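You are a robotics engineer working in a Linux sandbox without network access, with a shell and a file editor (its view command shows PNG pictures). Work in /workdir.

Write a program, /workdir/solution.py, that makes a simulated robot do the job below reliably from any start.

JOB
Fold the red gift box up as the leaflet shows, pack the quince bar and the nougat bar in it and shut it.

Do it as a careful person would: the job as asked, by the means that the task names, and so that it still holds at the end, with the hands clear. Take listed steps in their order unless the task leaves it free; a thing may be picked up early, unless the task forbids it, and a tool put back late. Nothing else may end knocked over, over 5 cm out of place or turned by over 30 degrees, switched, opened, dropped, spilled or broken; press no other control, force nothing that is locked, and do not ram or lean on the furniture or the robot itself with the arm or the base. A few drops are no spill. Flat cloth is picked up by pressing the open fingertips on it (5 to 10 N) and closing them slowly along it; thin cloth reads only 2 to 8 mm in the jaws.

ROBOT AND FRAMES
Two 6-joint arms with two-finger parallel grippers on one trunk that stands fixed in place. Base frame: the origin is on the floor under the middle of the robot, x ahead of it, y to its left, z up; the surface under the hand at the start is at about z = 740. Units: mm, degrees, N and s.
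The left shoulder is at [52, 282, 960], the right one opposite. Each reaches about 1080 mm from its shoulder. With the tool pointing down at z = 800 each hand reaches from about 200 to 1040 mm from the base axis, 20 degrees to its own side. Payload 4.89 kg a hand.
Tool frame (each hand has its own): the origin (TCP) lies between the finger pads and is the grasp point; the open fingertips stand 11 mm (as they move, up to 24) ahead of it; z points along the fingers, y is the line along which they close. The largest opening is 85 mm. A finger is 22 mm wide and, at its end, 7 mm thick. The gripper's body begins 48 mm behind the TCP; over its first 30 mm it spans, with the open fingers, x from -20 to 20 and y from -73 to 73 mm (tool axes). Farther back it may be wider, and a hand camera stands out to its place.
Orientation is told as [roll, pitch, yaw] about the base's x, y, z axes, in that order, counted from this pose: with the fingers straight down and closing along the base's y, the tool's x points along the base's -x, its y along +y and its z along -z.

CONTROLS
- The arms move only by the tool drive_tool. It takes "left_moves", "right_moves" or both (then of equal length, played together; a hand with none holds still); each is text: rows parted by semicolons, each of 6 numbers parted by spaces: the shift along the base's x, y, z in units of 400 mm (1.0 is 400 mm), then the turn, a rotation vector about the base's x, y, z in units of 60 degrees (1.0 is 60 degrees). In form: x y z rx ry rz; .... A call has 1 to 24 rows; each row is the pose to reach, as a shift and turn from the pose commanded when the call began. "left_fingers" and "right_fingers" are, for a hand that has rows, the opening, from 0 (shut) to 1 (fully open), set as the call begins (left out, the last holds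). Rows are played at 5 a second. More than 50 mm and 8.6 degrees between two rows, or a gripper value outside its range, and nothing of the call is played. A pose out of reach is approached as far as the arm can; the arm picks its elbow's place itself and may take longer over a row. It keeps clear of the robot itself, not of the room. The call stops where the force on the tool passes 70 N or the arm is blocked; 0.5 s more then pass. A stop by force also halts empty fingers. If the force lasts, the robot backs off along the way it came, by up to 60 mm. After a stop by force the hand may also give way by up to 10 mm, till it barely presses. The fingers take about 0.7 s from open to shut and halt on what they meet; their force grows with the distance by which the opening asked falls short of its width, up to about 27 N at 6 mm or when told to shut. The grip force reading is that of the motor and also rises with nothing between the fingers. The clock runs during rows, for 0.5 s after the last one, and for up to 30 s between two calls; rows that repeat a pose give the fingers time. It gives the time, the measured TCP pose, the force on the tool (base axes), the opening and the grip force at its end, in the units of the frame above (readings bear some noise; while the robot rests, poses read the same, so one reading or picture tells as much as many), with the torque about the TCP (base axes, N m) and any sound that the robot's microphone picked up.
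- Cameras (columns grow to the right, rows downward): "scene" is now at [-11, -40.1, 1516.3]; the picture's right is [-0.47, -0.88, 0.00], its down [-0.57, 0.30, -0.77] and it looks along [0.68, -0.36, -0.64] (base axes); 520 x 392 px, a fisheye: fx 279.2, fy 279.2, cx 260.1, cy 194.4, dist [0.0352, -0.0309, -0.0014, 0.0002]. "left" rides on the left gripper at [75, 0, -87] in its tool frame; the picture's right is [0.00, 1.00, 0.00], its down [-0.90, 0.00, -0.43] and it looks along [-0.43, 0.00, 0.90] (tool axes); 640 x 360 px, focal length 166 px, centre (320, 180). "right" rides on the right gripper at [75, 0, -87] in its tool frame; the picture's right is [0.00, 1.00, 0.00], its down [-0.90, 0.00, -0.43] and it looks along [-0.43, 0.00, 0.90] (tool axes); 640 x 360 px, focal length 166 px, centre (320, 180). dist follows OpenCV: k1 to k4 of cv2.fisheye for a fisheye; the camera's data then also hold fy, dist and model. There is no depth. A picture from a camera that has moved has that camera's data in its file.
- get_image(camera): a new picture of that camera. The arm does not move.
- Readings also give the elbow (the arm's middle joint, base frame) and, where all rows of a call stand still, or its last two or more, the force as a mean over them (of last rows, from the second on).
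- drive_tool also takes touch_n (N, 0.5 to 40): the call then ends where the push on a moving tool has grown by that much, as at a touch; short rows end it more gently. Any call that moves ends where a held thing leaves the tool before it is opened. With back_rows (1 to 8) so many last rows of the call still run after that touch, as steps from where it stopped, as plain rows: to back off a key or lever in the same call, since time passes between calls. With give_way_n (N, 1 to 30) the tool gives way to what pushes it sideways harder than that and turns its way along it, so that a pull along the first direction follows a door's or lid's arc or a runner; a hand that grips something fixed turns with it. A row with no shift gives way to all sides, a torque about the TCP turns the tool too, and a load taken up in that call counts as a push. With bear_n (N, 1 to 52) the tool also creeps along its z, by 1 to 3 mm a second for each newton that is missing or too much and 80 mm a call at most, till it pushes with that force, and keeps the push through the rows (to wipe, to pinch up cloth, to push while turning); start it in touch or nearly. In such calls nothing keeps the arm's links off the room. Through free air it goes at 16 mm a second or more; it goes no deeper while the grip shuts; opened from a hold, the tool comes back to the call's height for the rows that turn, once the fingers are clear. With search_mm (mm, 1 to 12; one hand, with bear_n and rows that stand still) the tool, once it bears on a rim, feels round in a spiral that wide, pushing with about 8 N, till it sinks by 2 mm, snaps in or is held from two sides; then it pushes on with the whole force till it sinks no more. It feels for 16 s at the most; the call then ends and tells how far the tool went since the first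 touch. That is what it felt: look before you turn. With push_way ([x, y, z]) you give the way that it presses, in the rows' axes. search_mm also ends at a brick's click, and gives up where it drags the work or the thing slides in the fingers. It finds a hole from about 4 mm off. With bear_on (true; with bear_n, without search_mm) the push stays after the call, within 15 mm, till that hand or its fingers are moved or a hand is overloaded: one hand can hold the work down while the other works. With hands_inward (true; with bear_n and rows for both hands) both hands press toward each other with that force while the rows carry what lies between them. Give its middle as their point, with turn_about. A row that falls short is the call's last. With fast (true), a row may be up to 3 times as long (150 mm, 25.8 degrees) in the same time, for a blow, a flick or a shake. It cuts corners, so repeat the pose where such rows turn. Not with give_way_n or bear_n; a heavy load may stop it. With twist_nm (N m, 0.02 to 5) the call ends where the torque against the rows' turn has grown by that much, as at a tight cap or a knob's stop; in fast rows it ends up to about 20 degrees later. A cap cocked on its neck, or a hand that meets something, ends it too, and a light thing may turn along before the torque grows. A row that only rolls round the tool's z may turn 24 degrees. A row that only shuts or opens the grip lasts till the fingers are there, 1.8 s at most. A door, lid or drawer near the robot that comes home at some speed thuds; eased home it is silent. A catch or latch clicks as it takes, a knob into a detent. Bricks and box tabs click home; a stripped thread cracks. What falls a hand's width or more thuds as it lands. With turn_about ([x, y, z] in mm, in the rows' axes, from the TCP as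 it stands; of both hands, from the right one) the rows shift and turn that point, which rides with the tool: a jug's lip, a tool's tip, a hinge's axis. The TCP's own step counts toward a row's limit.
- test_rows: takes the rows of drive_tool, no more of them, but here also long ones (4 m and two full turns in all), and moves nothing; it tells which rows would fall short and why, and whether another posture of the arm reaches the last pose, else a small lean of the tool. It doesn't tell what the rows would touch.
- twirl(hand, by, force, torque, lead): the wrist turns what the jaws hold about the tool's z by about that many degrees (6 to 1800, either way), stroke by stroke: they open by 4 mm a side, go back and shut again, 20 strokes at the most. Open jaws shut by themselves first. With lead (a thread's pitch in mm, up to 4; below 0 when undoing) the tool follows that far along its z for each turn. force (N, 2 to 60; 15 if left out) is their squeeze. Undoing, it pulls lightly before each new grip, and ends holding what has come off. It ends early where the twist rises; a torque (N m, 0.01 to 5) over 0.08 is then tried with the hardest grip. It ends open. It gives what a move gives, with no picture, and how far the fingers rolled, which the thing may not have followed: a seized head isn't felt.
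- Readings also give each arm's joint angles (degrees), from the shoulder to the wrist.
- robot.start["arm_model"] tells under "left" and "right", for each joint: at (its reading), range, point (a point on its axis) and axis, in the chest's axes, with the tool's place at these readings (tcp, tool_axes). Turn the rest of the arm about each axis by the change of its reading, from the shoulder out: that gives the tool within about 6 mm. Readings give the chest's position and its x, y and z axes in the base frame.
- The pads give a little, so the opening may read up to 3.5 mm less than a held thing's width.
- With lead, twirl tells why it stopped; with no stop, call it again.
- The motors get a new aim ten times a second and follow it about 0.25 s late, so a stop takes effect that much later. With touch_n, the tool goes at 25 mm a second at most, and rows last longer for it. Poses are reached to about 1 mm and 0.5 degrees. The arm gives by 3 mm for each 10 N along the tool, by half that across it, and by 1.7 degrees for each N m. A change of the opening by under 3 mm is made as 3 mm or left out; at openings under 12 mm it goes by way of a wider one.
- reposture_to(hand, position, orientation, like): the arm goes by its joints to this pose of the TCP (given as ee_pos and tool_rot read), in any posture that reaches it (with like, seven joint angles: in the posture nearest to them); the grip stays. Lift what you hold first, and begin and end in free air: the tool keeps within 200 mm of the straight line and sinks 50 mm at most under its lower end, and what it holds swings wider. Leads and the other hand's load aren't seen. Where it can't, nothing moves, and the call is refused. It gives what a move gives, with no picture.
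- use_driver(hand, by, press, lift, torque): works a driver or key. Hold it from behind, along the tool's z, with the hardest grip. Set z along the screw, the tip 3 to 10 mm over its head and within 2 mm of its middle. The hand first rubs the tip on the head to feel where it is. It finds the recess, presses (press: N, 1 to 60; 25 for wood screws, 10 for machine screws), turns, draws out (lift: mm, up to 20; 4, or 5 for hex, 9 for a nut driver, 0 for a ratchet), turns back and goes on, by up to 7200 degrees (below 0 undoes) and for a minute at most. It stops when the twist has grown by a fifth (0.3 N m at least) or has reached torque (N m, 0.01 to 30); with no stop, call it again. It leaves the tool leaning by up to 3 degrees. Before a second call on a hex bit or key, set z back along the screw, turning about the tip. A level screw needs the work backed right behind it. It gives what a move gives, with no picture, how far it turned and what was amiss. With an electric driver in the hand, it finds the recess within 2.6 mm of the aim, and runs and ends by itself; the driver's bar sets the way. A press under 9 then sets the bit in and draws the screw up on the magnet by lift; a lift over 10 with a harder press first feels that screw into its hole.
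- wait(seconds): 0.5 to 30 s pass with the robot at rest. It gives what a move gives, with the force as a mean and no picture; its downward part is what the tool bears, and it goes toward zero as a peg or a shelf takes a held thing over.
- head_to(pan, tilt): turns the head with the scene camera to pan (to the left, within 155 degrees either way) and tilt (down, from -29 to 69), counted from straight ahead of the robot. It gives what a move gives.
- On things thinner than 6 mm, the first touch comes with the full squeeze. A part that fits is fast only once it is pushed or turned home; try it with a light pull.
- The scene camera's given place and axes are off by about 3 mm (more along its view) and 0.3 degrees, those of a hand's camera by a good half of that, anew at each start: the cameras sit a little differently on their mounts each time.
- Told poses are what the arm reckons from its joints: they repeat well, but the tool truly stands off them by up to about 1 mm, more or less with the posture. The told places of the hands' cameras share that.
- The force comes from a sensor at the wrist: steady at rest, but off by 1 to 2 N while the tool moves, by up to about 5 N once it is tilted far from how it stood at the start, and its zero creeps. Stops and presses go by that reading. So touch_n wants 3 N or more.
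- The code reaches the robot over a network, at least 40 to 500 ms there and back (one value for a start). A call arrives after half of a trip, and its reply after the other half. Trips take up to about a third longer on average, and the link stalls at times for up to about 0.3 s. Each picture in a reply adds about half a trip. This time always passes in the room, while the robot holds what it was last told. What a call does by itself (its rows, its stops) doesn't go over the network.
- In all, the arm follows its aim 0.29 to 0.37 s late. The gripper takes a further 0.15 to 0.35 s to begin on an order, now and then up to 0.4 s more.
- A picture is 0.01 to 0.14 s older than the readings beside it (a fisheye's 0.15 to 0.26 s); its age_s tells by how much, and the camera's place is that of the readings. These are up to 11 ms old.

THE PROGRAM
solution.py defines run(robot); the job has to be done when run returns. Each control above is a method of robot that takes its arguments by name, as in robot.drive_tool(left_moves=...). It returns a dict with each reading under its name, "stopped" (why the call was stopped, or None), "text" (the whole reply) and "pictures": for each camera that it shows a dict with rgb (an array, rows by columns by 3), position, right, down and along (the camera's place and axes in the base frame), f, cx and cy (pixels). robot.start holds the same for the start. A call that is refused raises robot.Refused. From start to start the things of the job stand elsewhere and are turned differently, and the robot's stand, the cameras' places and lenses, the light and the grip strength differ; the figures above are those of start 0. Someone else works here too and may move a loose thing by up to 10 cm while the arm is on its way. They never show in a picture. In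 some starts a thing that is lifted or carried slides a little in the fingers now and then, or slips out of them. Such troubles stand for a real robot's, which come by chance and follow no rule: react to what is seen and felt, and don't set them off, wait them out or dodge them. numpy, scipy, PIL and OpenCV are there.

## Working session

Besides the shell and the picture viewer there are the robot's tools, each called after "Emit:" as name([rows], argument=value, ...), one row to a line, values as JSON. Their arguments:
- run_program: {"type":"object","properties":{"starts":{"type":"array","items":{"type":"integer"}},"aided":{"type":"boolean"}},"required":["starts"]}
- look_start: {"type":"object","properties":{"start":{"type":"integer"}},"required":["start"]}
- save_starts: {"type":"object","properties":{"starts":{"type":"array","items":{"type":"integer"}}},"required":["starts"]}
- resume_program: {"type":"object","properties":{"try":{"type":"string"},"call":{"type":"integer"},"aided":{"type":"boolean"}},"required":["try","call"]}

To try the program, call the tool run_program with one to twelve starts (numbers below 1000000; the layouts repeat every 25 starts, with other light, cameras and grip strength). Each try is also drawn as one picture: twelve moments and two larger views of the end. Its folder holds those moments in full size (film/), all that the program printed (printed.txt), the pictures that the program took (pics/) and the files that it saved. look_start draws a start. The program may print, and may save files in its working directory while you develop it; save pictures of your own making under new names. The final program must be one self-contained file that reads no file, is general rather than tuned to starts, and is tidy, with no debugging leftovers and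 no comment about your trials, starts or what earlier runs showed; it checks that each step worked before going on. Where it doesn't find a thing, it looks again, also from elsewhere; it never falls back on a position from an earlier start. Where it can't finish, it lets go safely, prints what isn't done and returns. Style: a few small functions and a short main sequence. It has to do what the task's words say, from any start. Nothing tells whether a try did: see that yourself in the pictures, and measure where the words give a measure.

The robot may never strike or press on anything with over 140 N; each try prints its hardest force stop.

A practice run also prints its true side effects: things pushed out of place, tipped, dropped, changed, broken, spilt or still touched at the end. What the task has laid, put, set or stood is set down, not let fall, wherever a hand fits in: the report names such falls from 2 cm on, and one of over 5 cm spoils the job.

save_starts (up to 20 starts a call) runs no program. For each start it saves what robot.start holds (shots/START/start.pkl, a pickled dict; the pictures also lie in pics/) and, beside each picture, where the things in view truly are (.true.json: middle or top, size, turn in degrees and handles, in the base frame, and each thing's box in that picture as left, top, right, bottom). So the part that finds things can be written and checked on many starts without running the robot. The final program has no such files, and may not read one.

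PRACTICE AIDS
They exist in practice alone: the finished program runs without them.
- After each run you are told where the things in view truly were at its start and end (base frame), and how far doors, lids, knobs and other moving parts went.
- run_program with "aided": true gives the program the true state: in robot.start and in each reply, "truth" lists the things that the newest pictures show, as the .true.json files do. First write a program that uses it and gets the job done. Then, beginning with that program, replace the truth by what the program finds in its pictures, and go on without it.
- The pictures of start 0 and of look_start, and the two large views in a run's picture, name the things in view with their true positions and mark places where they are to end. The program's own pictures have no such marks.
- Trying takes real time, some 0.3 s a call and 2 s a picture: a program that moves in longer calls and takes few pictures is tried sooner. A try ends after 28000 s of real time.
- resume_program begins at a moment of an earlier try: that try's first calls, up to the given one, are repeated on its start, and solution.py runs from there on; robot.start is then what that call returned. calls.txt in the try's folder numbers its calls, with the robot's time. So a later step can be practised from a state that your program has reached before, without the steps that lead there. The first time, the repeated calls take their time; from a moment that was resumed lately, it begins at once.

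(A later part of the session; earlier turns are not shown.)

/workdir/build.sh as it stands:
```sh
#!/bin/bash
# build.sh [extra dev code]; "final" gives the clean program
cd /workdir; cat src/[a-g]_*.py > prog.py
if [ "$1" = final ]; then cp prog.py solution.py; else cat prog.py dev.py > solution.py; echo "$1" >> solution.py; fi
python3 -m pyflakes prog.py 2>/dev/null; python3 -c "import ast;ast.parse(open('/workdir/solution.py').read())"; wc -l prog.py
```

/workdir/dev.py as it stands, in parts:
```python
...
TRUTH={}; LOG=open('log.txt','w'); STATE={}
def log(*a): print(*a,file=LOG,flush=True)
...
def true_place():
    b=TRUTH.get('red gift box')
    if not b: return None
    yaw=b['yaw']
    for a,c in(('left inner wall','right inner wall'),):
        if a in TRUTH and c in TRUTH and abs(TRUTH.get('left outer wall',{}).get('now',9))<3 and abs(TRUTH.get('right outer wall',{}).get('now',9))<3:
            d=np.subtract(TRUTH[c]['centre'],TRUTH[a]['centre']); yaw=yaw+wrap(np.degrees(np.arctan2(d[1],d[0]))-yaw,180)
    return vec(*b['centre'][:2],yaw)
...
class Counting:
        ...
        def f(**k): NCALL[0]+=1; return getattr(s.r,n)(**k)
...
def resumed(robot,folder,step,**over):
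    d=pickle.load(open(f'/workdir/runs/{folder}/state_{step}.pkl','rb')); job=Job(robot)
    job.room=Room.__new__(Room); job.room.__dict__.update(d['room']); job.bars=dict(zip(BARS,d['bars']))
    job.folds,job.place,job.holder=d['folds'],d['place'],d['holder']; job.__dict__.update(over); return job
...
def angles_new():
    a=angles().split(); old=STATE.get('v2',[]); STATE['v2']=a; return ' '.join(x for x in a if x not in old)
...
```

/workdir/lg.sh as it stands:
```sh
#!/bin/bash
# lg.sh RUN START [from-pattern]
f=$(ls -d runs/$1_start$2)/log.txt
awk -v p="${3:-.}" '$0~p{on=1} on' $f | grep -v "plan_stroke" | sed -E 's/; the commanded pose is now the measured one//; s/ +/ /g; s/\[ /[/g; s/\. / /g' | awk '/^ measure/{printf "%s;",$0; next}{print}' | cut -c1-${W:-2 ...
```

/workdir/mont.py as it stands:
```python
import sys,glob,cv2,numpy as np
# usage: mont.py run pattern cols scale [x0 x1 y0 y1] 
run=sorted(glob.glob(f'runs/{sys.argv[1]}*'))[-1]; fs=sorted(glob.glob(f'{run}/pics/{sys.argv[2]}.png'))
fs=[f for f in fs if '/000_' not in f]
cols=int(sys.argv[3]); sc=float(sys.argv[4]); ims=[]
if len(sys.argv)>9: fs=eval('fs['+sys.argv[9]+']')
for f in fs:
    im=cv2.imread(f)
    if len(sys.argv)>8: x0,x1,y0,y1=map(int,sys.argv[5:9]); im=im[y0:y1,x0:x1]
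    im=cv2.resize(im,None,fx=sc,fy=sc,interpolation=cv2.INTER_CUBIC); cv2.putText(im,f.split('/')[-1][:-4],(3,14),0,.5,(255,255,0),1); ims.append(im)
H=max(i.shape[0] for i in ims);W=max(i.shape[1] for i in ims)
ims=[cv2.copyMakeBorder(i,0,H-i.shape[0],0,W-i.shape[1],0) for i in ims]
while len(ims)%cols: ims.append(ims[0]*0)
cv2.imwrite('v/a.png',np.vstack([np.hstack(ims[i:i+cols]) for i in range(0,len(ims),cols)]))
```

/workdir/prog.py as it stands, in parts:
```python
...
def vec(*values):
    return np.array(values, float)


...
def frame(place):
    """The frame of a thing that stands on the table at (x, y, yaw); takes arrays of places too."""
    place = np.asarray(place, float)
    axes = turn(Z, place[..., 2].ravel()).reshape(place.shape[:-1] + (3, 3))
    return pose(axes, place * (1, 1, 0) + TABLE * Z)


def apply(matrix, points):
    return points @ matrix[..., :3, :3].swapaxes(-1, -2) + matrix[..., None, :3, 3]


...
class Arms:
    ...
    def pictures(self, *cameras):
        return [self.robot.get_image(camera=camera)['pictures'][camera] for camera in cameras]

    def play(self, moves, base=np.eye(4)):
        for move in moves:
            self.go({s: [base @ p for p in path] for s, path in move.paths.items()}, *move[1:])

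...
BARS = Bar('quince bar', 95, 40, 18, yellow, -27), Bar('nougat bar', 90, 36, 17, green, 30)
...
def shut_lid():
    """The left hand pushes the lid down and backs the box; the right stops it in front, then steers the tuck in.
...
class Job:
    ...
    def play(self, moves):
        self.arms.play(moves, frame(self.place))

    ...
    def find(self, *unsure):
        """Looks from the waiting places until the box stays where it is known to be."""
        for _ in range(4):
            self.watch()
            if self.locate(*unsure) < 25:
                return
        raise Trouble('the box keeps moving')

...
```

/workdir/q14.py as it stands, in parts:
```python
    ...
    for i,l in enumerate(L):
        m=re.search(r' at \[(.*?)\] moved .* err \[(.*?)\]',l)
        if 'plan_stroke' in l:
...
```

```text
truly, parts that move: red gift box left front ear turns from 90 (shut) to 0 (open) degrees: -0 at the start, -7 to 164.3 on the way, 89.5 at the end; red gift box right inner wall turns from 90 (shut) to 0 (open) degrees: 0 at the start, 0 to 108 on the way, 90.3 at the end; red gift box front wall turns from 90 (shut) to 0 (open) degrees: 0 at the start, -9.9 to 144.2 on the way, 89.9 at the end; red gift box right wall top turns from 90 (shut) to 0 (open) degrees: 0 at the start, 0 to 102.8 on the way, 90 at the end; red gift box left outer wall turns from 90 (shut) to 0 (open) degrees: -0 at the start, -0 to 90.4 on the way, 89.6 at the end; red gift box left wall top turns from 90 (shut) to 0 (open) degrees: 0 at the start, 0 to 103.7 on the way, 89.9 at the end; red gift box right back ear turns from 90 (shut) to 0 (open) degrees: 0 at the start, -23.1 to 162.1 on the way, 89.5 at the end; red gift box left inner wall turns from 90 (shut) to 0 (open) degrees: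 0 at the start, 0 to 108 on the way, 89.8 at the end
Trying to lock the right side wall: the tabs of a side wall did not click home.
Trying to lock the right side wall: the tabs of a side wall did not click home.
Trying to lock the right side wall: the tabs of a side wall did not click home.
Trying to lock the right side wall: the tabs of a side wall did not click home.
Trying to pack the nougat bar: the nougat bar does not lie in its place in the box.
Trying to pack the nougat bar: the nougat bar is not where it was.
Trying to pack the nougat bar: the nougat bar is not where it was.
Trying to pack the nougat bar: the nougat bar is not where it was.
Trying to pack the nougat bar: a pose was out of reach.
Not done: pack the nougat bar, fold the tuck flap, fold the left wing, fold the right wing, place the box for shutting, shut the lid

start 89: the program ran to its end; ended at 867 s after 374 calls; force stops 1, the hardest at 70 N; side effects: none; picture: runs/045_start89/film.png
truly, at the start (base frame, mm): red gift box middle [780.0, 149.0, 741.0], turned 63.0 degrees; quince bar middle [588.0, -153.0, 757.0], turned 147.0 degrees; red gift box inside top [776.0, 151.0, 742.0], turned 63.0 degrees; nougat bar middle [539.0, -221.0, 756.0], turned 140.0 degrees; sweets board middle [564.0, -187.0, 744.0], turned 144.0 degrees; red gift box tuck flap middle [554.0, 262.0, 741.0], turned to -0.0 degrees (shut 90.0, open 0.0); red gift box lid middle [627.0, 226.0, 741.0], turned to -0.0 degrees (shut 90.0, open 0.0); red gift box right lid wing middle [673.0, 320.0, 741.0], turned to 0.0 degrees (shut 90.0, open 0.0); red gift box left lid wing middle [579.0, 132.0, 741.0], turned to 0.0 degrees (shut 90.0, open 0.0); red gift box left inner wall middle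 [697.0, -17.0, 741.0], turned to 0.0 degrees (shut 90.0, open 0.0); red gift box back wall middle [703.0, 188.0, 741.0], turned to -0.0 degrees (shut 90.0, open 0.0); red gift box left wall top middle [711.0, 12.0, 741.0], turned to 0.0 degrees (shut 90.0, open 0.0); red gift box right back ear middle [755.0, 288.0, 741.0], turned to 0.0 degrees (shut 90.0, open 0.0); red gift box left back ear middle [654.0, 86.0, 741.0], turned to 0.0 degrees (shut 90.0, open 0.0); red gift box left outer wall middle [726.0, 41.0, 741.0], turned to -0.0 degrees (shut 90.0, open 0.0); red gift box left front ear middle [805.0, 10.0, 741.0], turned to -0.0 degrees (shut 90.0, open 0.0)
truly, at the end (base frame, mm): red gift box left wall top middle [661.0, 233.0, 801.0], turned to 90.0 degrees (shut 90.0, open 0.0); red gift box right wall top middle [695.0, 59.0, 801.0], turned to 89.4 degrees (shut 90.0, open 0.0); red gift box left lid wing middle [661.0, 228.0, 776.0], turned to 88.6 degrees (shut 90.0, open 0.0); red gift box right lid wing middle [693.0, 66.0, 776.0], turned to 91.7 degrees (shut 90.0, open 0.0); red gift box left outer wall middle [661.0, 236.0, 771.0], turned to 89.6 degrees (shut 90.0, open 0.0); red gift box left inner wall middle [662.0, 231.0, 772.0], turned to 89.8 degrees (shut 90.0, open 0.0); red gift box right outer wall middle [695.0, 57.0, 771.0], turned to 89.6 degrees (shut 90.0, open 0.0); red gift box right inner wall middle [694.0, 62.0, 772.0], turned to 90.5 degrees (shut 90.0, open 0.0); red gift box lid middle [678.0, 146.0, 799.0], turned to 90.9 degrees (shut 90.0, open 0.0); red gift box front wall middle [623.0, 135.0, 771.0], turned to 89.2 degrees (shut 90.0, open 0.0); sweets board middle [564.0, -187.0, 744.0], turned 144.0 degrees
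truly, parts that move: red gift box tuck flap turns from 90 (shut) to 0 (open) degrees: -0 at the start, -0.1 to 116.9 on the way, 88.7 at the end; red gift box lid turns from 90 (shut) to 0 (open) degrees: -0 at the start, -3 to 90.9 on the way, 90.9 at the end; red gift box right lid wing turns from 90 (shut) to 0 (open) degrees: 0 at the start, -0.1 to 172 on the way, 91.7 at the end; red gift box left lid wing turns from 90 (shut) to 0 (open) degrees: 0 at the start, 0 to 172 on the way, 88.6 at the end; red gift box left inner wall turns from 90 (shut) to 0 (open) degrees: 0 at the start, 0 to 103.1 on the way, 89.8 at the end; red gift box back wall turns from 90 (shut) to 0 (open) degrees: -0 at the start, -1.7 to 146.8 on the way, 91.2 at the end; red gift box left wall top turns from 90 (shut) to 0 (open) degrees: 0 at the start, 0 to 103.3 on the way, 90 at the end; red gift box right back ear turns from 90 (shut) to 0 (open) degrees: 0 at the start, -21.5 to 162.6 on the way, 89.5 at the end
Trying to lock the right side wall: stopped in row 3 (left hand): the force on the tool passed its limit at 70 N (the readings are from after the stop); the commanded pose is now the measured one.
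The box is folded, packed and shut.

start 92: the program ran to its end; ended at 695 s after 356 calls; force stops 0; side effects: none; picture: runs/045_start92/film.png
truly, at the start (base frame, mm): red gift box middle [747.0, 171.0, 741.0], turned -156.0 degrees; quince bar middle [420.0, -59.0, 757.0], turned -80.0 degrees; red gift box inside top [748.0, 168.0, 742.0], turned -156.0 degrees; nougat bar middle [503.0, -49.0, 756.0], turned -87.0 degrees; red gift box right front ear middle [609.0, 202.0, 741.0], turned to -0.0 degrees (shut 90.0, open 0.0); red gift box right lid wing middle [722.0, -29.0, 741.0], turned to -0.0 degrees (shut 90.0, open 0.0); red gift box front wall middle [711.0, 249.0, 741.0], turned to -0.0 degrees (shut 90.0, open 0.0); red gift box tuck flap middle [851.0, -59.0, 741.0], turned to 0.0 degrees (shut 90.0, open 0.0); red gift box right wall top middle [607.0, 108.0, 741.0], turned to 0.0 degrees (shut 90.0, open 0.0); red gift box right outer wall middle [636.0, 121.0, 741.0], turned to -0.0 degrees (shut 90.0, open 0.0); red gift box right inner wall middle [578.0, 95.0, 741.0], turned to 0.0 degrees (shut 90.0, open 0.0); red gift box lid middle [817.0, 16.0, 741.0], turned to 0.0 degrees (shut 90.0, open 0.0); red gift box right back ear middle [678.0, 48.0, 741.0], turned to -0.0 degrees (shut 90.0, open 0.0); red gift box left front ear middle [815.0, 295.0, 741.0], turned to -0.0 degrees (shut 90.0, open 0.0); sweets board middle [462.0, -54.0, 744.0], turned -83.0 degrees; gift box leaflet middle [1027.0, -83.0, 873.0], turned -135.0 degrees
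truly, at the end (base frame, mm): red gift box right wall top middle [669.0, 90.0, 801.0], turned to 89.8 degrees (shut 90.0, open 0.0); red gift box left wall top middle [640.0, 265.0, 801.0], turned to 90.9 degrees (shut 90.0, open 0.0); red gift box right lid wing middle [667.0, 96.0, 776.0], turned to 89.7 degrees (shut 90.0, open 0.0); red gift box left lid wing middle [640.0, 260.0, 776.0], turned to 88.4 degrees (shut 90.0, open 0.0); red gift box right outer wall middle [669.0, 88.0, 771.0], turned to 89.6 degrees (shut 90.0, open 0.0); red gift box right inner wall middle [668.0, 93.0, 772.0], turned to 90.2 degrees (shut 90.0, open 0.0); red gift box left outer wall middle [640.0, 268.0, 771.0], turned to 89.6 degrees (shut 90.0, open 0.0); red gift box left inner wall middle [640.0, 263.0, 771.0], turned to 89.0 degrees (shut 90.0, open 0.0); red gift box lid middle [654.0, 178.0, 799.0], turned to 90.9 degrees (shut 90.0, open 0.0); red gift box front wall middle [599.0, 169.0, 771.0], turned to 89.2 degrees (shut 90.0, open 0.0); sweets board middle [462.0, -54.0, 744.0], turned -83.0 degrees
truly, parts that move: red gift box right front ear turns from 90 (shut) to 0 (open) degrees: -0 at the start, -6.9 to 165.8 on the way, 89.5 at the end; red gift box right lid wing turns from 90 (shut) to 0 (open) degrees: -0 at the start, -0 to 172 on the way, 89.7 at the end; red gift box front wall turns from 90 (shut) to 0 (open) degrees: -0 at the start, -9.4 to 144.1 on the way, 89.2 at the end; red gift box tuck flap turns from 90 (shut) to 0 (open) degrees: 0 at the start, 0 to 115.9 on the way, 88.6 at the end; red gift box right wall top turns from 90 (shut) to 0 (open) degrees: 0 at the start, 0 to 102.9 on the way, 89.8 at the end; red gift box right outer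 wall turns from 90 (shut) to 0 (open) degrees: -0 at the start, -0 to 90.4 on the way, 89.6 at the end; red gift box right inner wall turns from 90 (shut) to 0 (open) degrees: 0 at the start, 0 to 107.4 on the way, 90.2 at the end; red gift box lid turns from 90 (shut) to 0 (open) degrees: 0 at the start, -3.2 to 90.9 on the way, 90.9 at the end
The box is folded, packed and shut.

start 93: the program ran to its end; ended at 847 s after 410 calls; force stops 0; side effects: none; picture: runs/045_start93/film.png
truly, at the start (base frame, mm): red gift box middle [803.0, 122.0, 741.0], turned -137.0 degrees; quince bar middle [624.0, -208.0, 757.0], turned 7.0 degrees; red gift box inside top [806.0, 119.0, 742.0], turned -137.0 degrees; nougat bar middle [618.0, -125.0, 756.0], turned 0.0 degrees; red gift box front wall middle [745.0, 185.0, 741.0], turned to 0.0 degrees (shut 90.0, open 0.0); red gift box left front ear middle [828.0, 261.0, 741.0], turned to -0.0 degrees (shut 90.0, open 0.0); sweets board middle [621.0, -167.0, 744.0], turned 4.0 degrees; red gift box right front ear middle [663.0, 107.0, 741.0], turned to -0.0 degrees (shut 90.0, open 0.0); red gift box left outer wall middle [892.0, 204.0, 741.0], turned to -0.0 degrees (shut 90.0, open 0.0); red gift box left wall top middle [915.0, 226.0, 741.0], turned to 0.0 degrees (shut 90.0, open 0.0); red gift box left inner wall middle [939.0, 248.0, 741.0], turned to 0.0 degrees (shut 90.0, open 0.0); red gift box right outer wall middle [715.0, 39.0, 741.0], turned to -0.0 degrees (shut 90.0, open 0.0); red gift box right wall top middle [691.0, 17.0, 741.0], turned to 0.0 degrees (shut 90.0, open 0.0); red gift box back wall middle [862.0, 59.0, 741.0], turned to -0.0 degrees (shut 90.0,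 open 0.0); red gift box left back ear middle [943.0, 137.0, 741.0], turned to 0.0 degrees (shut 90.0, open 0.0); red gift box right inner wall middle [668.0, -4.0, 741.0], turned to 0.0 degrees (shut 90.0, open 0.0)
truly, at the end (base frame, mm): red gift box right wall top middle [794.0, 91.0, 801.0], turned to 89.2 degrees (shut 90.0, open 0.0); red gift box left wall top middle [688.0, 233.0, 801.0], turned to 90.2 degrees (shut 90.0, open 0.0); red gift box right lid wing middle [790.0, 96.0, 776.0], turned to 91.7 degrees (shut 90.0, open 0.0); red gift box left lid wing middle [691.0, 227.0, 776.0], turned to 90.3 degrees (shut 90.0, open 0.0); red gift box right outer wall middle [796.0, 89.0, 771.0], turned to 89.6 degrees (shut 90.0, open 0.0); red gift box right inner wall middle [793.0, 93.0, 772.0], turned to 90.7 degrees (shut 90.0, open 0.0); red gift box left outer wall middle [686.0, 235.0, 771.0], turned to 89.6 degrees (shut 90.0, open 0.0); red gift box left inner wall middle [689.0, 231.0, 772.0], turned to 89.6 degrees (shut 90.0, open 0.0); red gift box lid middle [741.0, 162.0, 799.0], turned to 91.1 degrees (shut 90.0, open 0.0); red gift box front wall middle [696.0, 128.0, 771.0], turned to 89.3 degrees (shut 90.0, open 0.0); sweets board middle [621.0, -167.0, 744.0], turned 4.0 degrees; gift box leaflet middle [1095.0, -187.0, 873.0], turned -144.0 degrees
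truly, parts that move: red gift box front wall turns from 90 (shut) to 0 (open) degrees: 0 at the start, -12.9 to 145.9 on the way, 89.3 at the end; red gift box left front ear turns from 90 (shut) to 0 (open) degrees: -0 at the start, -10.4 to 165.4 on the way, 89.5 at the end; red gift box right front ear turns from 90 (shut) to 0 (open) degrees: -0 at the start, -10.4 to 166.4 on the way, 89.5 at the end; red gift box left outer wall turns from 90 (shut) to 0 (open) degrees: -0 at the start, -0 to 90.4 on the way, 89.6 at the end; red gift box left wall top turns from 90 (shut) to 0 (open) degrees: 0 at the start, -0.3 to 103.8 on the way, 90.2 at the end; red gift box left inner wall turns from 90 (shut) to 0 (open) degrees: 0 at the start, -0.3 to 106.1 on the way, 89.6 at the end; red gift box right outer wall turns from 90 (shut) to 0 (open) degrees: -0 at the start, -0 to 90.5 on the way, 89.6 at the end; red gift box right wall top turns from 90 (shut) to 0 (open) degrees: 0 at the start, 0 to 102.9 on the way, 89.2 at the end
Trying to lock the left side wall: the tabs of a side wall did not click home.
The box is folded, packed and shut.

start 99: the program ran to its end; ended at 753 s after 340 calls; force stops 0; side effects: none; picture: runs/045_start99/film.png
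truly, at the start (base frame, mm): red gift box middle [778.0, 44.0, 741.0], turned -23.0 degrees; quince bar middle [587.0, -235.0, 757.0], turned -21.0 degrees; red gift box inside top [779.0, 48.0, 742.0], turned -23.0 degrees; nougat bar middle [621.0, -158.0, 756.0], turned -28.0 degrees; sweets board middle [604.0, -196.0, 744.0], turned -24.0 degrees; red gift box left inner wall middle [607.0, 115.0, 741.0], turned to 0.0 degrees (shut 90.0, open 0.0); red gift box left wall top middle [636.0, 103.0, 741.0], turned to 0.0 degrees (shut 90.0, open 0.0); red gift box left outer wall middle [666.0, 91.0, 741.0], turned to -0.0 degrees (shut 90.0, open 0.0); red gift box left front ear middle [641.0, 10.0, 741.0], turned to -0.0 degrees (shut 90.0, open 0.0); red gift box left back ear middle [706.0, 165.0, 741.0], turned to 0.0 degrees (shut 90.0, open 0.0); red gift box front wall middle [745.0, -35.0, 741.0], turned to 0.0 degrees (shut 90.0, open 0.0); red gift box right front ear middle [850.0, -78.0, 741.0], turned to -0.0 degrees (shut 90.0, open 0.0); red gift box left lid wing middle [747.0, 244.0, 741.0], turned to 0.0 degrees (shut 90.0, open 0.0); red gift box back wall middle [811.0, 123.0, 741.0], turned to -0.0 degrees (shut 90.0, open 0.0)
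truly, at the end (base frame, mm): red gift box right wall top middle [716.0, 35.0, 801.0], turned to 87.8 degrees (shut 90.0, open 0.0); red gift box left wall top middle [656.0, 202.0, 801.0], turned to 88.7 degrees (shut 90.0, open 0.0); red gift box left lid wing middle [658.0, 196.0, 776.0], turned to 88.4 degrees (shut 90.0, open 0.0); red gift box right lid wing middle [713.0, 41.0, 776.0], turned to 91.6 degrees (shut 90.0, open 0.0); red gift box right outer wall middle [716.0, 32.0, 771.0], turned to 89.6 degrees (shut 90.0, open 0.0); red gift box left outer wall middle [656.0, 204.0, 771.0], turned to 89.6 degrees (shut 90.0, open 0.0); red gift box right inner wall middle [715.0, 37.0, 772.0], turned to 92.2 degrees (shut 90.0, open 0.0); red gift box left inner wall middle [657.0, 199.0, 772.0], turned to 91.2 degrees (shut 90.0, open 0.0); red gift box lid middle [686.0, 118.0, 799.0], turned to 90.9 degrees (shut 90.0, open 0.0); red gift box front wall middle [633.0, 99.0, 771.0], turned to 89.2 degrees (shut 90.0, open 0.0); sweets board middle [604.0, -196.0, 744.0], turned -24.0 degrees
truly, parts that move: red gift box left inner wall turns from 90 (shut) to 0 (open) degrees: 0 at the start, 0 to 103 on the way, 91.2 at the end; red gift box left wall top turns from 90 (shut) to 0 (open) degrees: 0 at the start, -0.4 to 102.6 on the way, 88.7 at the end; red gift box left outer wall turns from 90 (shut) to 0 (open) degrees: -0 at the start, -0 to 90.4 on the way, 89.6 at the end; red gift box left front ear turns from 90 (shut) to 0 (open) degrees: -0 at the start, -6.4 to 165.1 on the way, 89.5 at the end; red gift box left back ear turns from 90 (shut) to 0 (open) degrees: 0 at the start, -9.1 to 163.2 on the way, 89.5 at the end; red gift box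 front wall turns from 90 (shut) to 0 (open) degrees: 0 at the start, -10.1 to 143.6 on the way, 89.2 at the end; red gift box right front ear turns from 90 (shut) to 0 (open) degrees: -0 at the start, -6.4 to 165.2 on the way, 89.5 at the end; red gift box left lid wing turns from 90 (shut) to 0 (open) degrees: 0 at the start, 0 to 172 on the way, 88.4 at the end
The box is folded, packed and shut.

start 91: the program ran to its end; ended at 788 s after 371 calls; force stops 0; side effects: none; picture: runs/045_start91/film.png
truly, at the start (base frame, mm): red gift box middle [664.0, 102.0, 741.0], turned -21.0 degrees; quince bar middle [422.0, -160.0, 757.0], turned -39.0 degrees; red gift box inside top [666.0, 106.0, 742.0], turned -21.0 degrees; nougat bar middle [478.0, -97.0, 756.0], turned -46.0 degrees; sweets board middle [450.0, -129.0, 744.0], turned -42.0 degrees; red gift box left back ear middle [588.0, 221.0, 741.0], turned to 0.0 degrees (shut 90.0, open 0.0); red gift box left lid wing middle [627.0, 300.0, 741.0], turned to 0.0 degrees (shut 90.0, open 0.0); red gift box left inner wall middle [491.0, 168.0, 741.0], turned to -0.0 degrees (shut 90.0, open 0.0); red gift box left wall top middle [521.0, 156.0, 741.0], turned to -0.0 degrees (shut 90.0, open 0.0); red gift box left outer wall middle [551.0, 145.0, 741.0], turned to -0.0 degrees (shut 90.0, open 0.0); red gift box front wall middle [634.0, 22.0, 741.0], turned to 0.0 degrees (shut 90.0, open 0.0); red gift box right front ear middle [740.0, -17.0, 741.0], turned to -0.0 degrees (shut 90.0, open 0.0); red gift box lid middle [725.0, 262.0, 741.0], turned to -0.0 degrees (shut 90.0, open 0.0); red gift box back wall middle [695.0, 183.0, 741.0], turned to -0.0 degrees (shut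 90.0, open 0.0); red gift box left front ear middle [529.0, 63.0, 741.0], turned to -0.0 degrees (shut 90.0, open 0.0); red gift box tuck flap middle [754.0, 338.0, 741.0], turned to 0.0 degrees (shut 90.0, open 0.0)
truly, at the end (base frame, mm): red gift box right wall top middle [687.0, 72.0, 801.0], turned to 89.6 degrees (shut 90.0, open 0.0); red gift box left wall top middle [653.0, 246.0, 801.0], turned to 88.9 degrees (shut 90.0, open 0.0); red gift box right lid wing middle [685.0, 79.0, 776.0], turned to 91.8 degrees (shut 90.0, open 0.0); red gift box left lid wing middle [653.0, 240.0, 776.0], turned to 88.6 degrees (shut 90.0, open 0.0); red gift box right outer wall middle [688.0, 70.0, 771.0], turned to 89.6 degrees (shut 90.0, open 0.0); red gift box right inner wall middle [687.0, 74.0, 772.0], turned to 90.4 degrees (shut 90.0, open 0.0); red gift box left outer wall middle [653.0, 248.0, 771.0], turned to 89.6 degrees (shut 90.0, open 0.0); red gift box left inner wall middle [653.0, 243.0, 772.0], turned to 90.8 degrees (shut 90.0, open 0.0); red gift box lid middle [670.0, 159.0, 799.0], turned to 91.0 degrees (shut 90.0, open 0.0); red gift box front wall middle [615.0, 148.0, 771.0], turned to 89.2 degrees (shut 90.0, open 0.0); sweets board middle [450.0, -129.0, 744.0], turned -42.0 degrees
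truly, parts that move: red gift box left back ear turns from 90 (shut) to 0 (open) degrees: 0 at the start, -9.5 to 162.2 on the way, 89.5 at the end; red gift box left lid wing turns from 90 (shut) to 0 (open) degrees: 0 at the start, -0.5 to 172 on the way, 88.6 at the end; red gift box left inner wall turns from 90 (shut) to 0 (open) degrees: -0 at the start, -0 to 103.5 on the way, 90.8 at the end; red gift box left wall top turns from 90 (shut) to 0 (open) degrees: -0 at the start, -0 to 103.1 on the way, 88.9 at the end; red gift box left outer wall turns from 90 (shut) to 0 (open) degrees: -0 at the start, -0 to 90.4 on the way, 89.6 at the end; red gift box front wall turns from 90 (shut) to 0 (open) degrees: 0 at the start, -11.6 to 144.4 on the way, 89.2 at the end; red gift box right front ear turns from 90 (shut) to 0 (open) degrees: -0 at the start, -7.4 to 164.1 on the way, 89.5 at the end; red gift box lid turns from 90 (shut) to 0 (open) degrees: -0 at the start, -3.1 to 91 on the way, 91 at the end
The box is folded, packed and shut.
```

```bash
cd /workdir && grep -h rocked runs/045*/log.txt; W=260 ./lg.sh 045 79 '#3' | head -14; echo; grep -v "^ *$" runs/045_start83/log.txt | cut -c1-220 | head -24
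```

```text
   rocked 37 edge true -68.6 est -64.0 fw=-15
   rocked 39 edge true -65.6 est -64.4 fw=-10
   rocked 39 edge true -63.6 est -62.6 fw=-12
   rocked 40 edge true -55.5 est -58.3 fw=-10
   rocked 38 edge true -58.8 est -57.5 fw=-12
   rocked 38 edge true -63.6 est -62.4 fw=-12
   rocked 40 edge true -58.4 est -59.2 fw=-9
   rocked 38 edge true -66.1 est -63.3 bw=-3 fw=-13
   rocked 40 edge true -60.8 est -61.2 fw=-10
#3 crease the front wall call 66
 t201 at [691 246 -136.] moved 4 q0.32 err [1.3 2.3 -0.8] fw=87
 measure ('front', 130);#4 fold the right ears in call 81
 t205 at [691 247 -136.] moved 0 q0.35 err [1.2 2 -0.9] 
 >> 209.8 left hand out of reach, approached as far as the arm can: row 8 (row 8: the arm would meet the other arm; short by 36.0 mm and 0.0 degrees)
TROUBLE Trouble('an arm was in its own way') call 86
 >> 212.9 right hand out of reach, approached as far as the arm can: row 1 (row 1: the arm would meet the other arm; short by 18.0 mm and 0.0 degrees)
#4 fold the right ears in call 89
 t217 at [691 247 -136.] moved 0 q0.36 err [1.1 1.9 -0.8] 
 >> 222.4 left hand out of reach, approached as far as the arm can: row 8 (row 8: the arm would meet the other arm; short by 36.0 mm and 0.0 degrees)
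TROUBLE Trouble('an arm was in its own way') call 94
 >> 225.5 right hand out of reach, approached as far as the arm can: row 1 (row 1: the arm would meet the other arm; short by 18.0 mm and 0.0 degrees)
#4 fold the right ears in call 97
 t230 at [690 247 -136.] moved 1 q0.35 err [1.6 1.8 -0.9] 

#0 find the things call 0
#1 raise the back wall call 3
  t18 at [697.  80. -53.] moved 1 q0.39 err [ 1.8  4.7 -0.2] 
   plan_station [ 677.5  235.7 -135. ]
   plan_stroke [ 705.  228. -114.] front wing
  t27 at [692.  80. -53.] moved 5 q0.25 err [-1.1  1.   0. ] 
   >> 37.6 stopped in row 13 (right hand): the force on the tool passed its limit at 123 N (the readings are from after the stop); the commanded pose is now the measured one
TROUBLE Trouble('stopped in row 13 (right hand): the force on the tool passed its limit at 123 N (the readings are from after the stop); the commanded pose is now the measured one') call 13
#1 raise the back wall call 16
  t53 at [662. 122. -84.] moved 106 q0.06 err [  9.9 -39.2  -0.3] lbe=15 rfe=13 riw=15 row=-46 rwt=-40
  t57 at [719. 159. -92.] moved 71 q0.02 err [-20.8  20.8  -7.7] bw=-3 lbe=15 llw=24 rfe=13 row=-48
  t63 at [660. 119. -82.] moved 76 q0.07 err [ 13.2 -41.2   1.6] bw=-4 lbe=15 llw=24 rfe=13 row=-49
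  t66 at [722. 159. -91.] moved 78 q0.02 err [-20.6  23.8  -7. ] bw=-4 lbe=15 llw=24 rfe=13 row=-50
   plan_station [ 679.9  238.9 -134.9]
   plan_stroke [ 702.  218. -116.] front wing
  t77 at [655. 130. -82.] moved 78 q0.06 err [  1.2 -45.5   2.1] bw=-5 lbe=15 llw=24 l=-18 rfe=13 row=-52
TROUBLE Trouble('the box is not to be seen') call 37
#1 raise the back wall call 40
  t93 at [738. 160. -86.] moved 89 q0.01 err [-20.5  40.7  -2. ] bw=-6 lbe=15 llw=24 rfe=13 row=-57
  t99 at [746. 159. -88.] moved 9 q0.01 err [-19.2  47.9  -3.8] bw=-7 lbe=15 llw=24 rfe=13 row=-58
   plan_station [ 676.6  235.4 -134.9]
   plan_stroke [ 730.  194. -106.] front wing
  t109 at [746. 161. -89.] moved 3 q0.00 err [-20.8  48.1  -4.6] bw=-6 lbe=15 llw=24 l=-18 rfe=13 row=-61 tf=22
   >> 119.6 stopped in row 5 (right hand): the force on the tool passed its limit at 70 N (the readings are from after the stop); the commanded pose is now the measured one
```

```bash
cd /workdir && ./lg.sh 045 80 '#8' | head -34; echo; ./lg.sh 045 86 '#7' | head -56
```

```text
#8 place the box for packing call 214
 plan_bench [717.5 183 -101.3] 28
 t449 at [718 183 -101.] moved 1 q0.37 err [-0.9 1 0.1] bw=89 fw=90 liw=90 low=90 lwt=90 rfe=90 riw=90 row=90 rwt=90
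#9 pack the quince bar call 225
 t462 at [719 183 -101.] moved 1 q0.37 err [-1.4 1.3 0 ] bw=89 fw=90 liw=90 low=90 lwt=90 riw=90 row=90 rwt=90
 see_bar quince bar [751.6 -219.4 -16.8] [([749.0, -221.0, 757.0], -17.0, 0)] w 85.2
 see_bar quince bar [727 210.7 -11.3] [([722.0, 210.0, 824.0], -11.0, 0)] w 39.9
 see_bar quince bar [728 211.1 -11 ] [([722.0, 210.0, 751.0], -11.0, 0)] w 45.9
 t489 at [718 181 -101.] moved 2 q0.28 err [1.5 1.1 0 ] 
#10 pack the nougat bar call 247
 t493 at [719 183 -101.] moved 2 q0.37 err [-0.3 1.6 0.3] 
 see_bar nougat bar [780.6 -141 -24 ] [([778.0, -142.0, 756.0], -24.0, 0)] w 85.2
 see_bar nougat bar [718.1 154.3 -12 ] [([711.0, 154.0, 824.0], -11.0, 0)] w 33.9
 see_bar nougat bar [712.4 156 -10.7] [([708.0, 155.0, 750.0], -11.0, 0)] w 42.3
 t520 at [717 182 -100.] moved 2 q0.33 err [1.3 0.6 0.6] 
#11 fold the tuck flap call 269
 t524 at [719 184 -102.] moved 5 q0.37 err [-1.1 1.9 -0.6] 
 plan_bench [719 208.7 -91.6] 28
 t542 at [720 207 -92.] moved 2 q0.38 err [-1.3 1.1 0.4] 
 measure share 0.02;#12 fold the left wing call 293
 plan_bench [720.1 207.2 -91.6] 79
 measure share 0.0;#13 fold the right wing call 299
 t593 at [721 207 -91.] moved 1 q0.36 err [-0.5 1.2 0.6] bw=90 fw=90 liw=90 llw=92 low=90 lwt=90 riw=90 row=90 rwt=90 tf=59
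 plan_bench [721.2 207.4 -91.4] 66
 measure share 0.0;#14 place the box for shutting call 313
 plan_bench [696.2 207.4 -71.4] 30
 t627 at [698 209 -72.] moved 3 q0.37 err [-0.9 1.1 -0.2] bw=89 fw=90 liw=90 llw=85 low=90 lwt=90 riw=90 rlw=92 row=90 rwt=90 tf=59
#15 shut the lid call 324
 t640 at [699 210 -73.] moved 4 q0.38 err [-1 1.3 -0.5] bw=89 fw=90 liw=90 llw=86 low=90 lwt=90 riw=90 rlw=92 row=90 rwt=90 tf=59
 t681 at [696 196 -73.] moved 14 q0.35 err [-1.3 0.9 -0.4] bw=90 fw=90 liw=90 llw=91 low=90 lwt=90 l=62 rlw=88 row=90 rwt=90 tf=104
 measure share 0.84;TROUBLE Trouble('the lid does not stay shut') call 347
#15 shut the lid call 350
 t690 at [696 196 -73.] moved 1 q0.34 err [-0.8 1.1 -0.1] fw=90 llw=91 low=90 lwt=90 l=62 rlw=88 row=90 rwt=90 tf=104
 t733 at [697 197 -73.] moved 2 q0.34 err [-0.4 0.9 0.4] fw=90 llw=91 low=90 lwt=90 l=63 rlw=88 row=90 rwt=90 tf=104

#7 lock the right side wall call 176
 t370 at [672 238 -85.] moved 1 q0.39 err [-2.3 0.9 0.2] fw=90 lbe=90 lfe=90 liw=90 low=90 lwt=90 rbe=87 rfe=89
 plan_bench [746.6 263.4 -114.8] 26
 t388 at [747 263 -115.] moved 1 q0.39 err [-2.4 0.7 0.1] fw=90 liw=90 low=90 lwt=90 rbe=87 rfe=89
 measure ('back', 86); t395 held q0.24 err [-2.4 0.7 0.1] bw=87 fw=90 liw=90 low=90 lwt=90 rbe=87 rfe=89
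 measure ('back', 92); t413 held q0.23 err [-2.4 0.7 0.1] bw=91 fw=91 liw=90 low=90 lwt=90 rbe=87 rfe=89
TROUBLE Trouble('the tabs of a side wall did not click home') call 228
#7 lock the right side wall call 231
 t464 at [748 262 -115.] moved 2 q0.40 err [-2.4 1.2 0.5] bw=91 fw=90 liw=90 low=90 lwt=90 rfe=90 riw=105 row=90 rwt=73
 plan_bench [748.1 261.6 -114.5] 23
 measure ('back', 90); t476 held q0.23 err [-1.9 0.3 0.5] bw=91 fw=90 liw=90 low=90 lwt=90 riw=105 row=90 rwt=73
 measure (('outer', 1), 90) (('inner', 1), 180); t476 held q0.23 err [-1.9 0.3 0.5] 
TROUBLE Trouble('the tabs of a side wall did not click home') call 260
#7 lock the right side wall call 263
 t519 at [749 262 -115.] moved 1 q0.40 err [-2.5 0.8 0.3] 
 plan_bench [748.8 261.9 -114.7] 24
 measure ('back', 90); t530 held q0.25 err [-2.1 -0.1 0.3] 
 measure (('outer', 1), 90) (('inner', 1), 180); t530 held q0.25 err [-2.1 -0.1 0.3] 
TROUBLE Trouble('the tabs of a side wall did not click home') call 292
#7 lock the right side wall call 295
 t572 at [750 261 -115.] moved 1 q0.39 err [-2 0.8 0.1] 
 plan_bench [749.5 261.5 -114.9] 24
 measure ('back', 90); t584 held q0.24 err [-2 0.8 0.1] 
 measure (('outer', 1), 90) (('inner', 1), 180); t584 held q0.24 err [-2 0.8 0.1] 
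TROUBLE Trouble('the tabs of a side wall did not click home') call 324
#7 lock the right side wall call 327
 t626 at [750 261 -115.] moved 1 q0.39 err [-1.9 1.6 -0.2] 
 plan_bench [750.3 261 -115.2] 25
 measure ('back', 90); t637 held q0.25 err [-2.4 0.3 -0.2] 
 measure (('outer', 1), 90) (('inner', 1), 180); t637 held q0.25 err [-2.4 0.3 -0.2] 
 >> 656.3 heard: click, click
#8 place the box for packing call 348
 plan_bench [700.3 211 -95.2] 25
 t670 at [700 211 -96.] moved 2 q0.42 err [-2 1 0.1] bw=91 fw=90 liw=90 low=90 lwt=90 riw=90 row=90 rwt=90
#9 pack the quince bar call 359
 t682 at [701 210 -96.] moved 1 q0.41 err [-1.3 1.4 -0.3] 
 see_bar quince bar [507.3 -112.6 10.3] [([506.0, -113.0, 757.0], 9.0, 0)] w 85.2
 see_bar quince bar [698.8 238.2 -7.5] [([704.0, 237.0, 824.0], -7.0, 0)] w 40.0
 see_bar quince bar [709.8 236.5 -7.2] [([710.0, 236.0, 751.0], -7.0, 0)] w 46.0
 t708 at [700 209 -97.] moved 2 q0.33 err [-0.3 -0.1 0.1] 
#10 pack the nougat bar call 381
 t713 at [702 211 -97.] moved 2 q0.42 err [-2 1.4 0.1] 
 see_bar nougat bar [496.8 -29.3 3 ] [([497.0, -29.0, 756.0], 2.0, 0)] w 85.2
 see_bar nougat bar [697 182.2 -0.2] [([700.0, 180.0, 824.0], -7.0, 0)] w 32.0
 see_bar nougat bar None [([700.0, 180.0, 750.0], -7.0, 0)] w 42.5
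 t738 at [701 211 -97.] moved 2 q0.38 err [-1.7 0.7 -0.4] 
TROUBLE Trouble('the nougat bar does not lie in its place in the box') call 403
#10 pack the nougat bar call 406
 t749 at [702 211 -97.] moved 2 q0.42 err [-1.9 1.6 0.2] 
 see_bar nougat bar None [([700.0, 180.0, 750.0], -7.0, 0)] w 85.2
TROUBLE Trouble('the nougat bar is not where it was') call 421
#10 pack the nougat bar call 424
 t780 at [702 211 -97.] moved 0 q0.43 err [-1.9 1.4 0.2] 
 see_bar nougat bar [715.5 220.7 1.7] [([713.0, 219.0, 750.0], 1.0, 0)] w 85.2
 see_bar nougat bar None [([721.0, 225.0, 750.0], 5.0, 0)] w 85.2
TROUBLE Trouble('the nougat bar is not where it was') call 441
```

```bash
cd /workdir && ls runs/045_start83/film; python3 mont.py 045_start83 '*' 3 0.66 0 640 0 392 ':9'
```

```text
00_0s.png
01_28s.png
02_44s.png
03_59s.png
04_77s.png
05_84s.png
06_102s.png
07_112s.png
08_133s.png
09_150s.png
10_164s.png
11_182s.png
```

View /workdir/v/a.png

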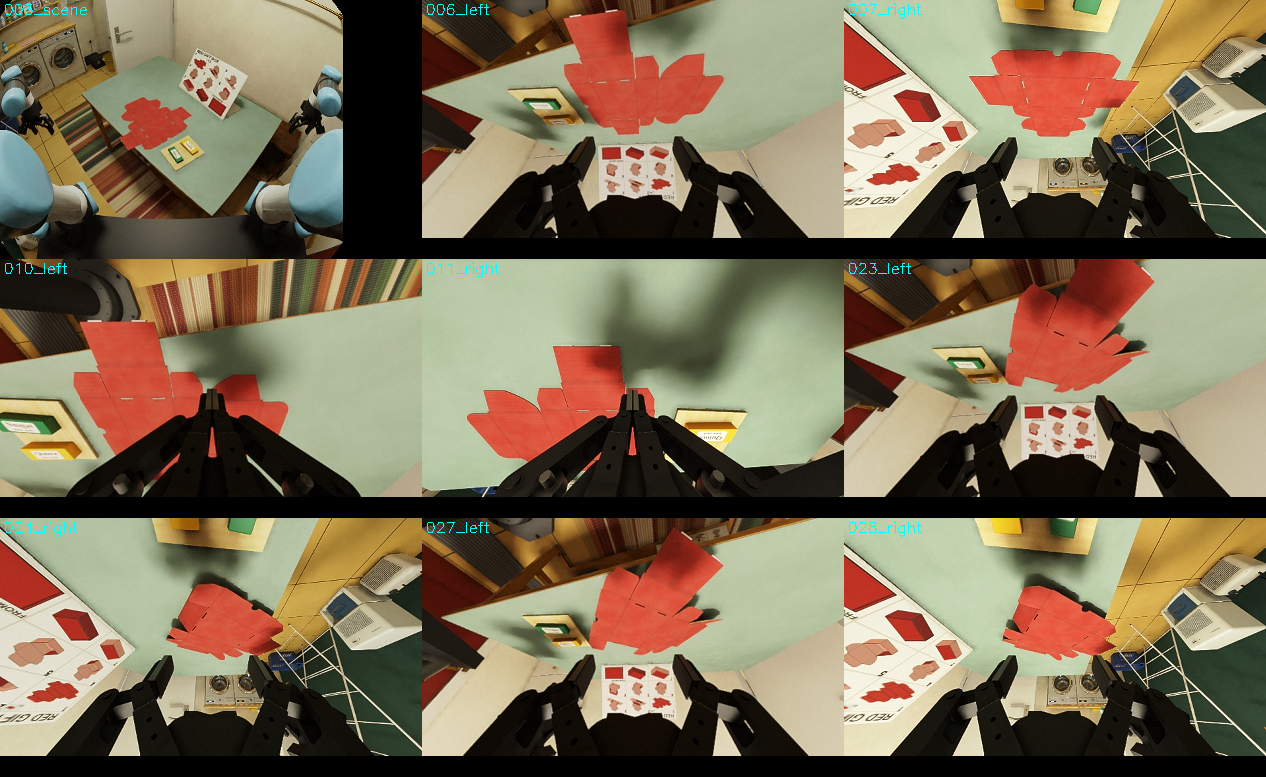

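```bash
cd /workdir && ls runs/045_start80/pics/*.png | tail -32 | xargs -n1 basename | tr '\n' ' '; grep -n "call" runs/045_start80/log.txt | tail -12 | cut -c1-80; python3 - <<'EOF'
import cv2,glob,numpy as np
fs=sorted(glob.glob('runs/045_start80/pics/*.png'),key=lambda f:int(f.split('/')[-1].split('_')[0]))
h=[f for f in fs if 'scene' not in f]
sel=h[-4:-2]
g=sorted(glob.glob('runs/045_start86/pics/*right.png'),key=lambda f:int(f.split('/')[-1].split('_')[0]))
print(sel,[x[-13:] for x in g[-14:]])
cv2.imwrite('v/a.png',np.hstack([cv2.resize(cv2.imread(f)[40:300,160:480],None,fx=2,fy=2,interpolation=cv2.INTER_CUBIC) for f in sel]))
EOF
```

```text
379_left.png 380_right.png 381_scene.png 382_right.png 387_left.png 388_right.png 389_scene.png 406_left.png 407_right.png 408_scene.png 409_right.png 414_left.png 415_right.png 416_scene.png 433_left.png 434_right.png 435_scene.png 436_right.png 441_left.png 442_right.png 443_scene.png 460_left.png 461_right.png 462_scene.png 463_right.png 468_left.png 469_right.png 470_scene.png 486_left.png 488_right.png 489_scene.png 490_right.png 78:#13 fold the right wing call 299
82:#14 place the box for shutting call 313
85:#15 shut the lid call 324
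89:TROUBLE Trouble('the lid does not stay shut') call 347
90:#15 shut the lid call 350
94:TROUBLE Trouble('the lid does not stay shut') call 373
95:#15 shut the lid call 376
99:TROUBLE Trouble('the lid does not stay shut') call 399
100:#15 shut the lid call 402
104:TROUBLE Trouble('the lid does not stay shut') call 425
105:#15 shut the lid call 428
109:TROUBLE Trouble('the lid does not stay shut') call 451
['runs/045_start80/pics/469_right.png', 'runs/045_start80/pics/486_left.png'] ['428_right.png', '433_right.png', '435_right.png', '442_right.png', '447_right.png', '460_right.png', '465_right.png', '467_right.png', '480_right.png', '484_right.png', '489_right.png', '491_right.png', '504_right.png', '508_right.png']
```

View /workdir/v/a.png

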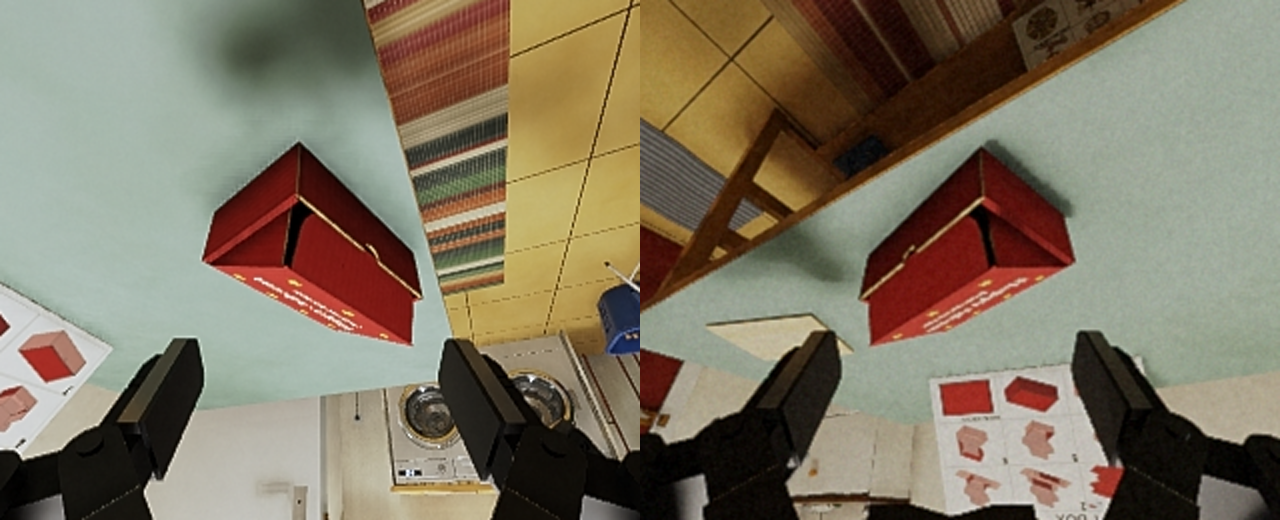

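```bash
cd /workdir && cat > e8.py <<'EOF'
VERBOSE=True
def run(robot):
    job=resumed(Counting(robot),'045_start80',14); job.find()
    for m in shut_lid():
        n=max(map(len,m.paths.values()))
        job.play([m]); job.arms.pictures('left','right','scene'); t=true_place()
        log('   F',None if t is None else ((t-job.place)@frame(job.place)[:3,:3]),angles_new(),[(apply(np.linalg.inv(frame(job.place)),vec(*TRUTH[b.name]['centre'])[None])[0]) for b in BARS if b.name in TRUTH])
EOF
./build.sh "$(cat e8.py)"; cat > q18.py <<'EOF'
from prog import *
import glob,re
np.set_printoptions(precision=1,suppress=True,linewidth=200)
num=lambda s:vec(*map(float,s.replace(',',' ').split()))
for f in sorted(glob.glob('runs/04[15]_start*/log.txt')):
    out=[]
    for l in open(f):
        m=re.search(r' at \[(.*?)\] moved .* err \[(.*?)\]',l)
        if m and 'q0.2' not in l: p,e=num(m[1]),num(m[2]); t=p-frame(p)[:3,:3]@e
        m=re.search(r'see_bar (\w+) bar (\[.*?\]|None) \[\(\[(.*?)\]',l)
        if m:
            c=num(m[3]); R=frame(t)[:3,:3]; y=((c-t)@R)[1]; e=99 if m[2]=='None' else ((num(m[2])-c)@R)[1]
            if c[2]>800: out.append('%s held y%.0f(see%+.0f)'%(m[1][0],y,e))
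            elif c[2]<753: out.append('put y%.0f(see%+.0f) |'%(y,e))
    if out: print(f[5:-8],*out[:4])
EOF
python3 q18.py
```

```text
1290 prog.pyTraceback (most recent call last):
  File "/workdir/q18.py", line 12, in <module>
    c=num(m[3]); R=frame(t)[:3,:3]; y=((c-t)@R)[1]; e=99 if m[2]=='None' else ((num(m[2])-c)@R)[1]
                                                                                ~~~^^^^^^
  File "/workdir/q18.py", line 4, in <lambda>
    num=lambda s:vec(*map(float,s.replace(',',' ').split()))
                 ~~~^^^^^^^^^^^^^^^^^^^^^^^^^^^^^^^^^^^^^^^^
ValueError: could not convert string to float: '['
```

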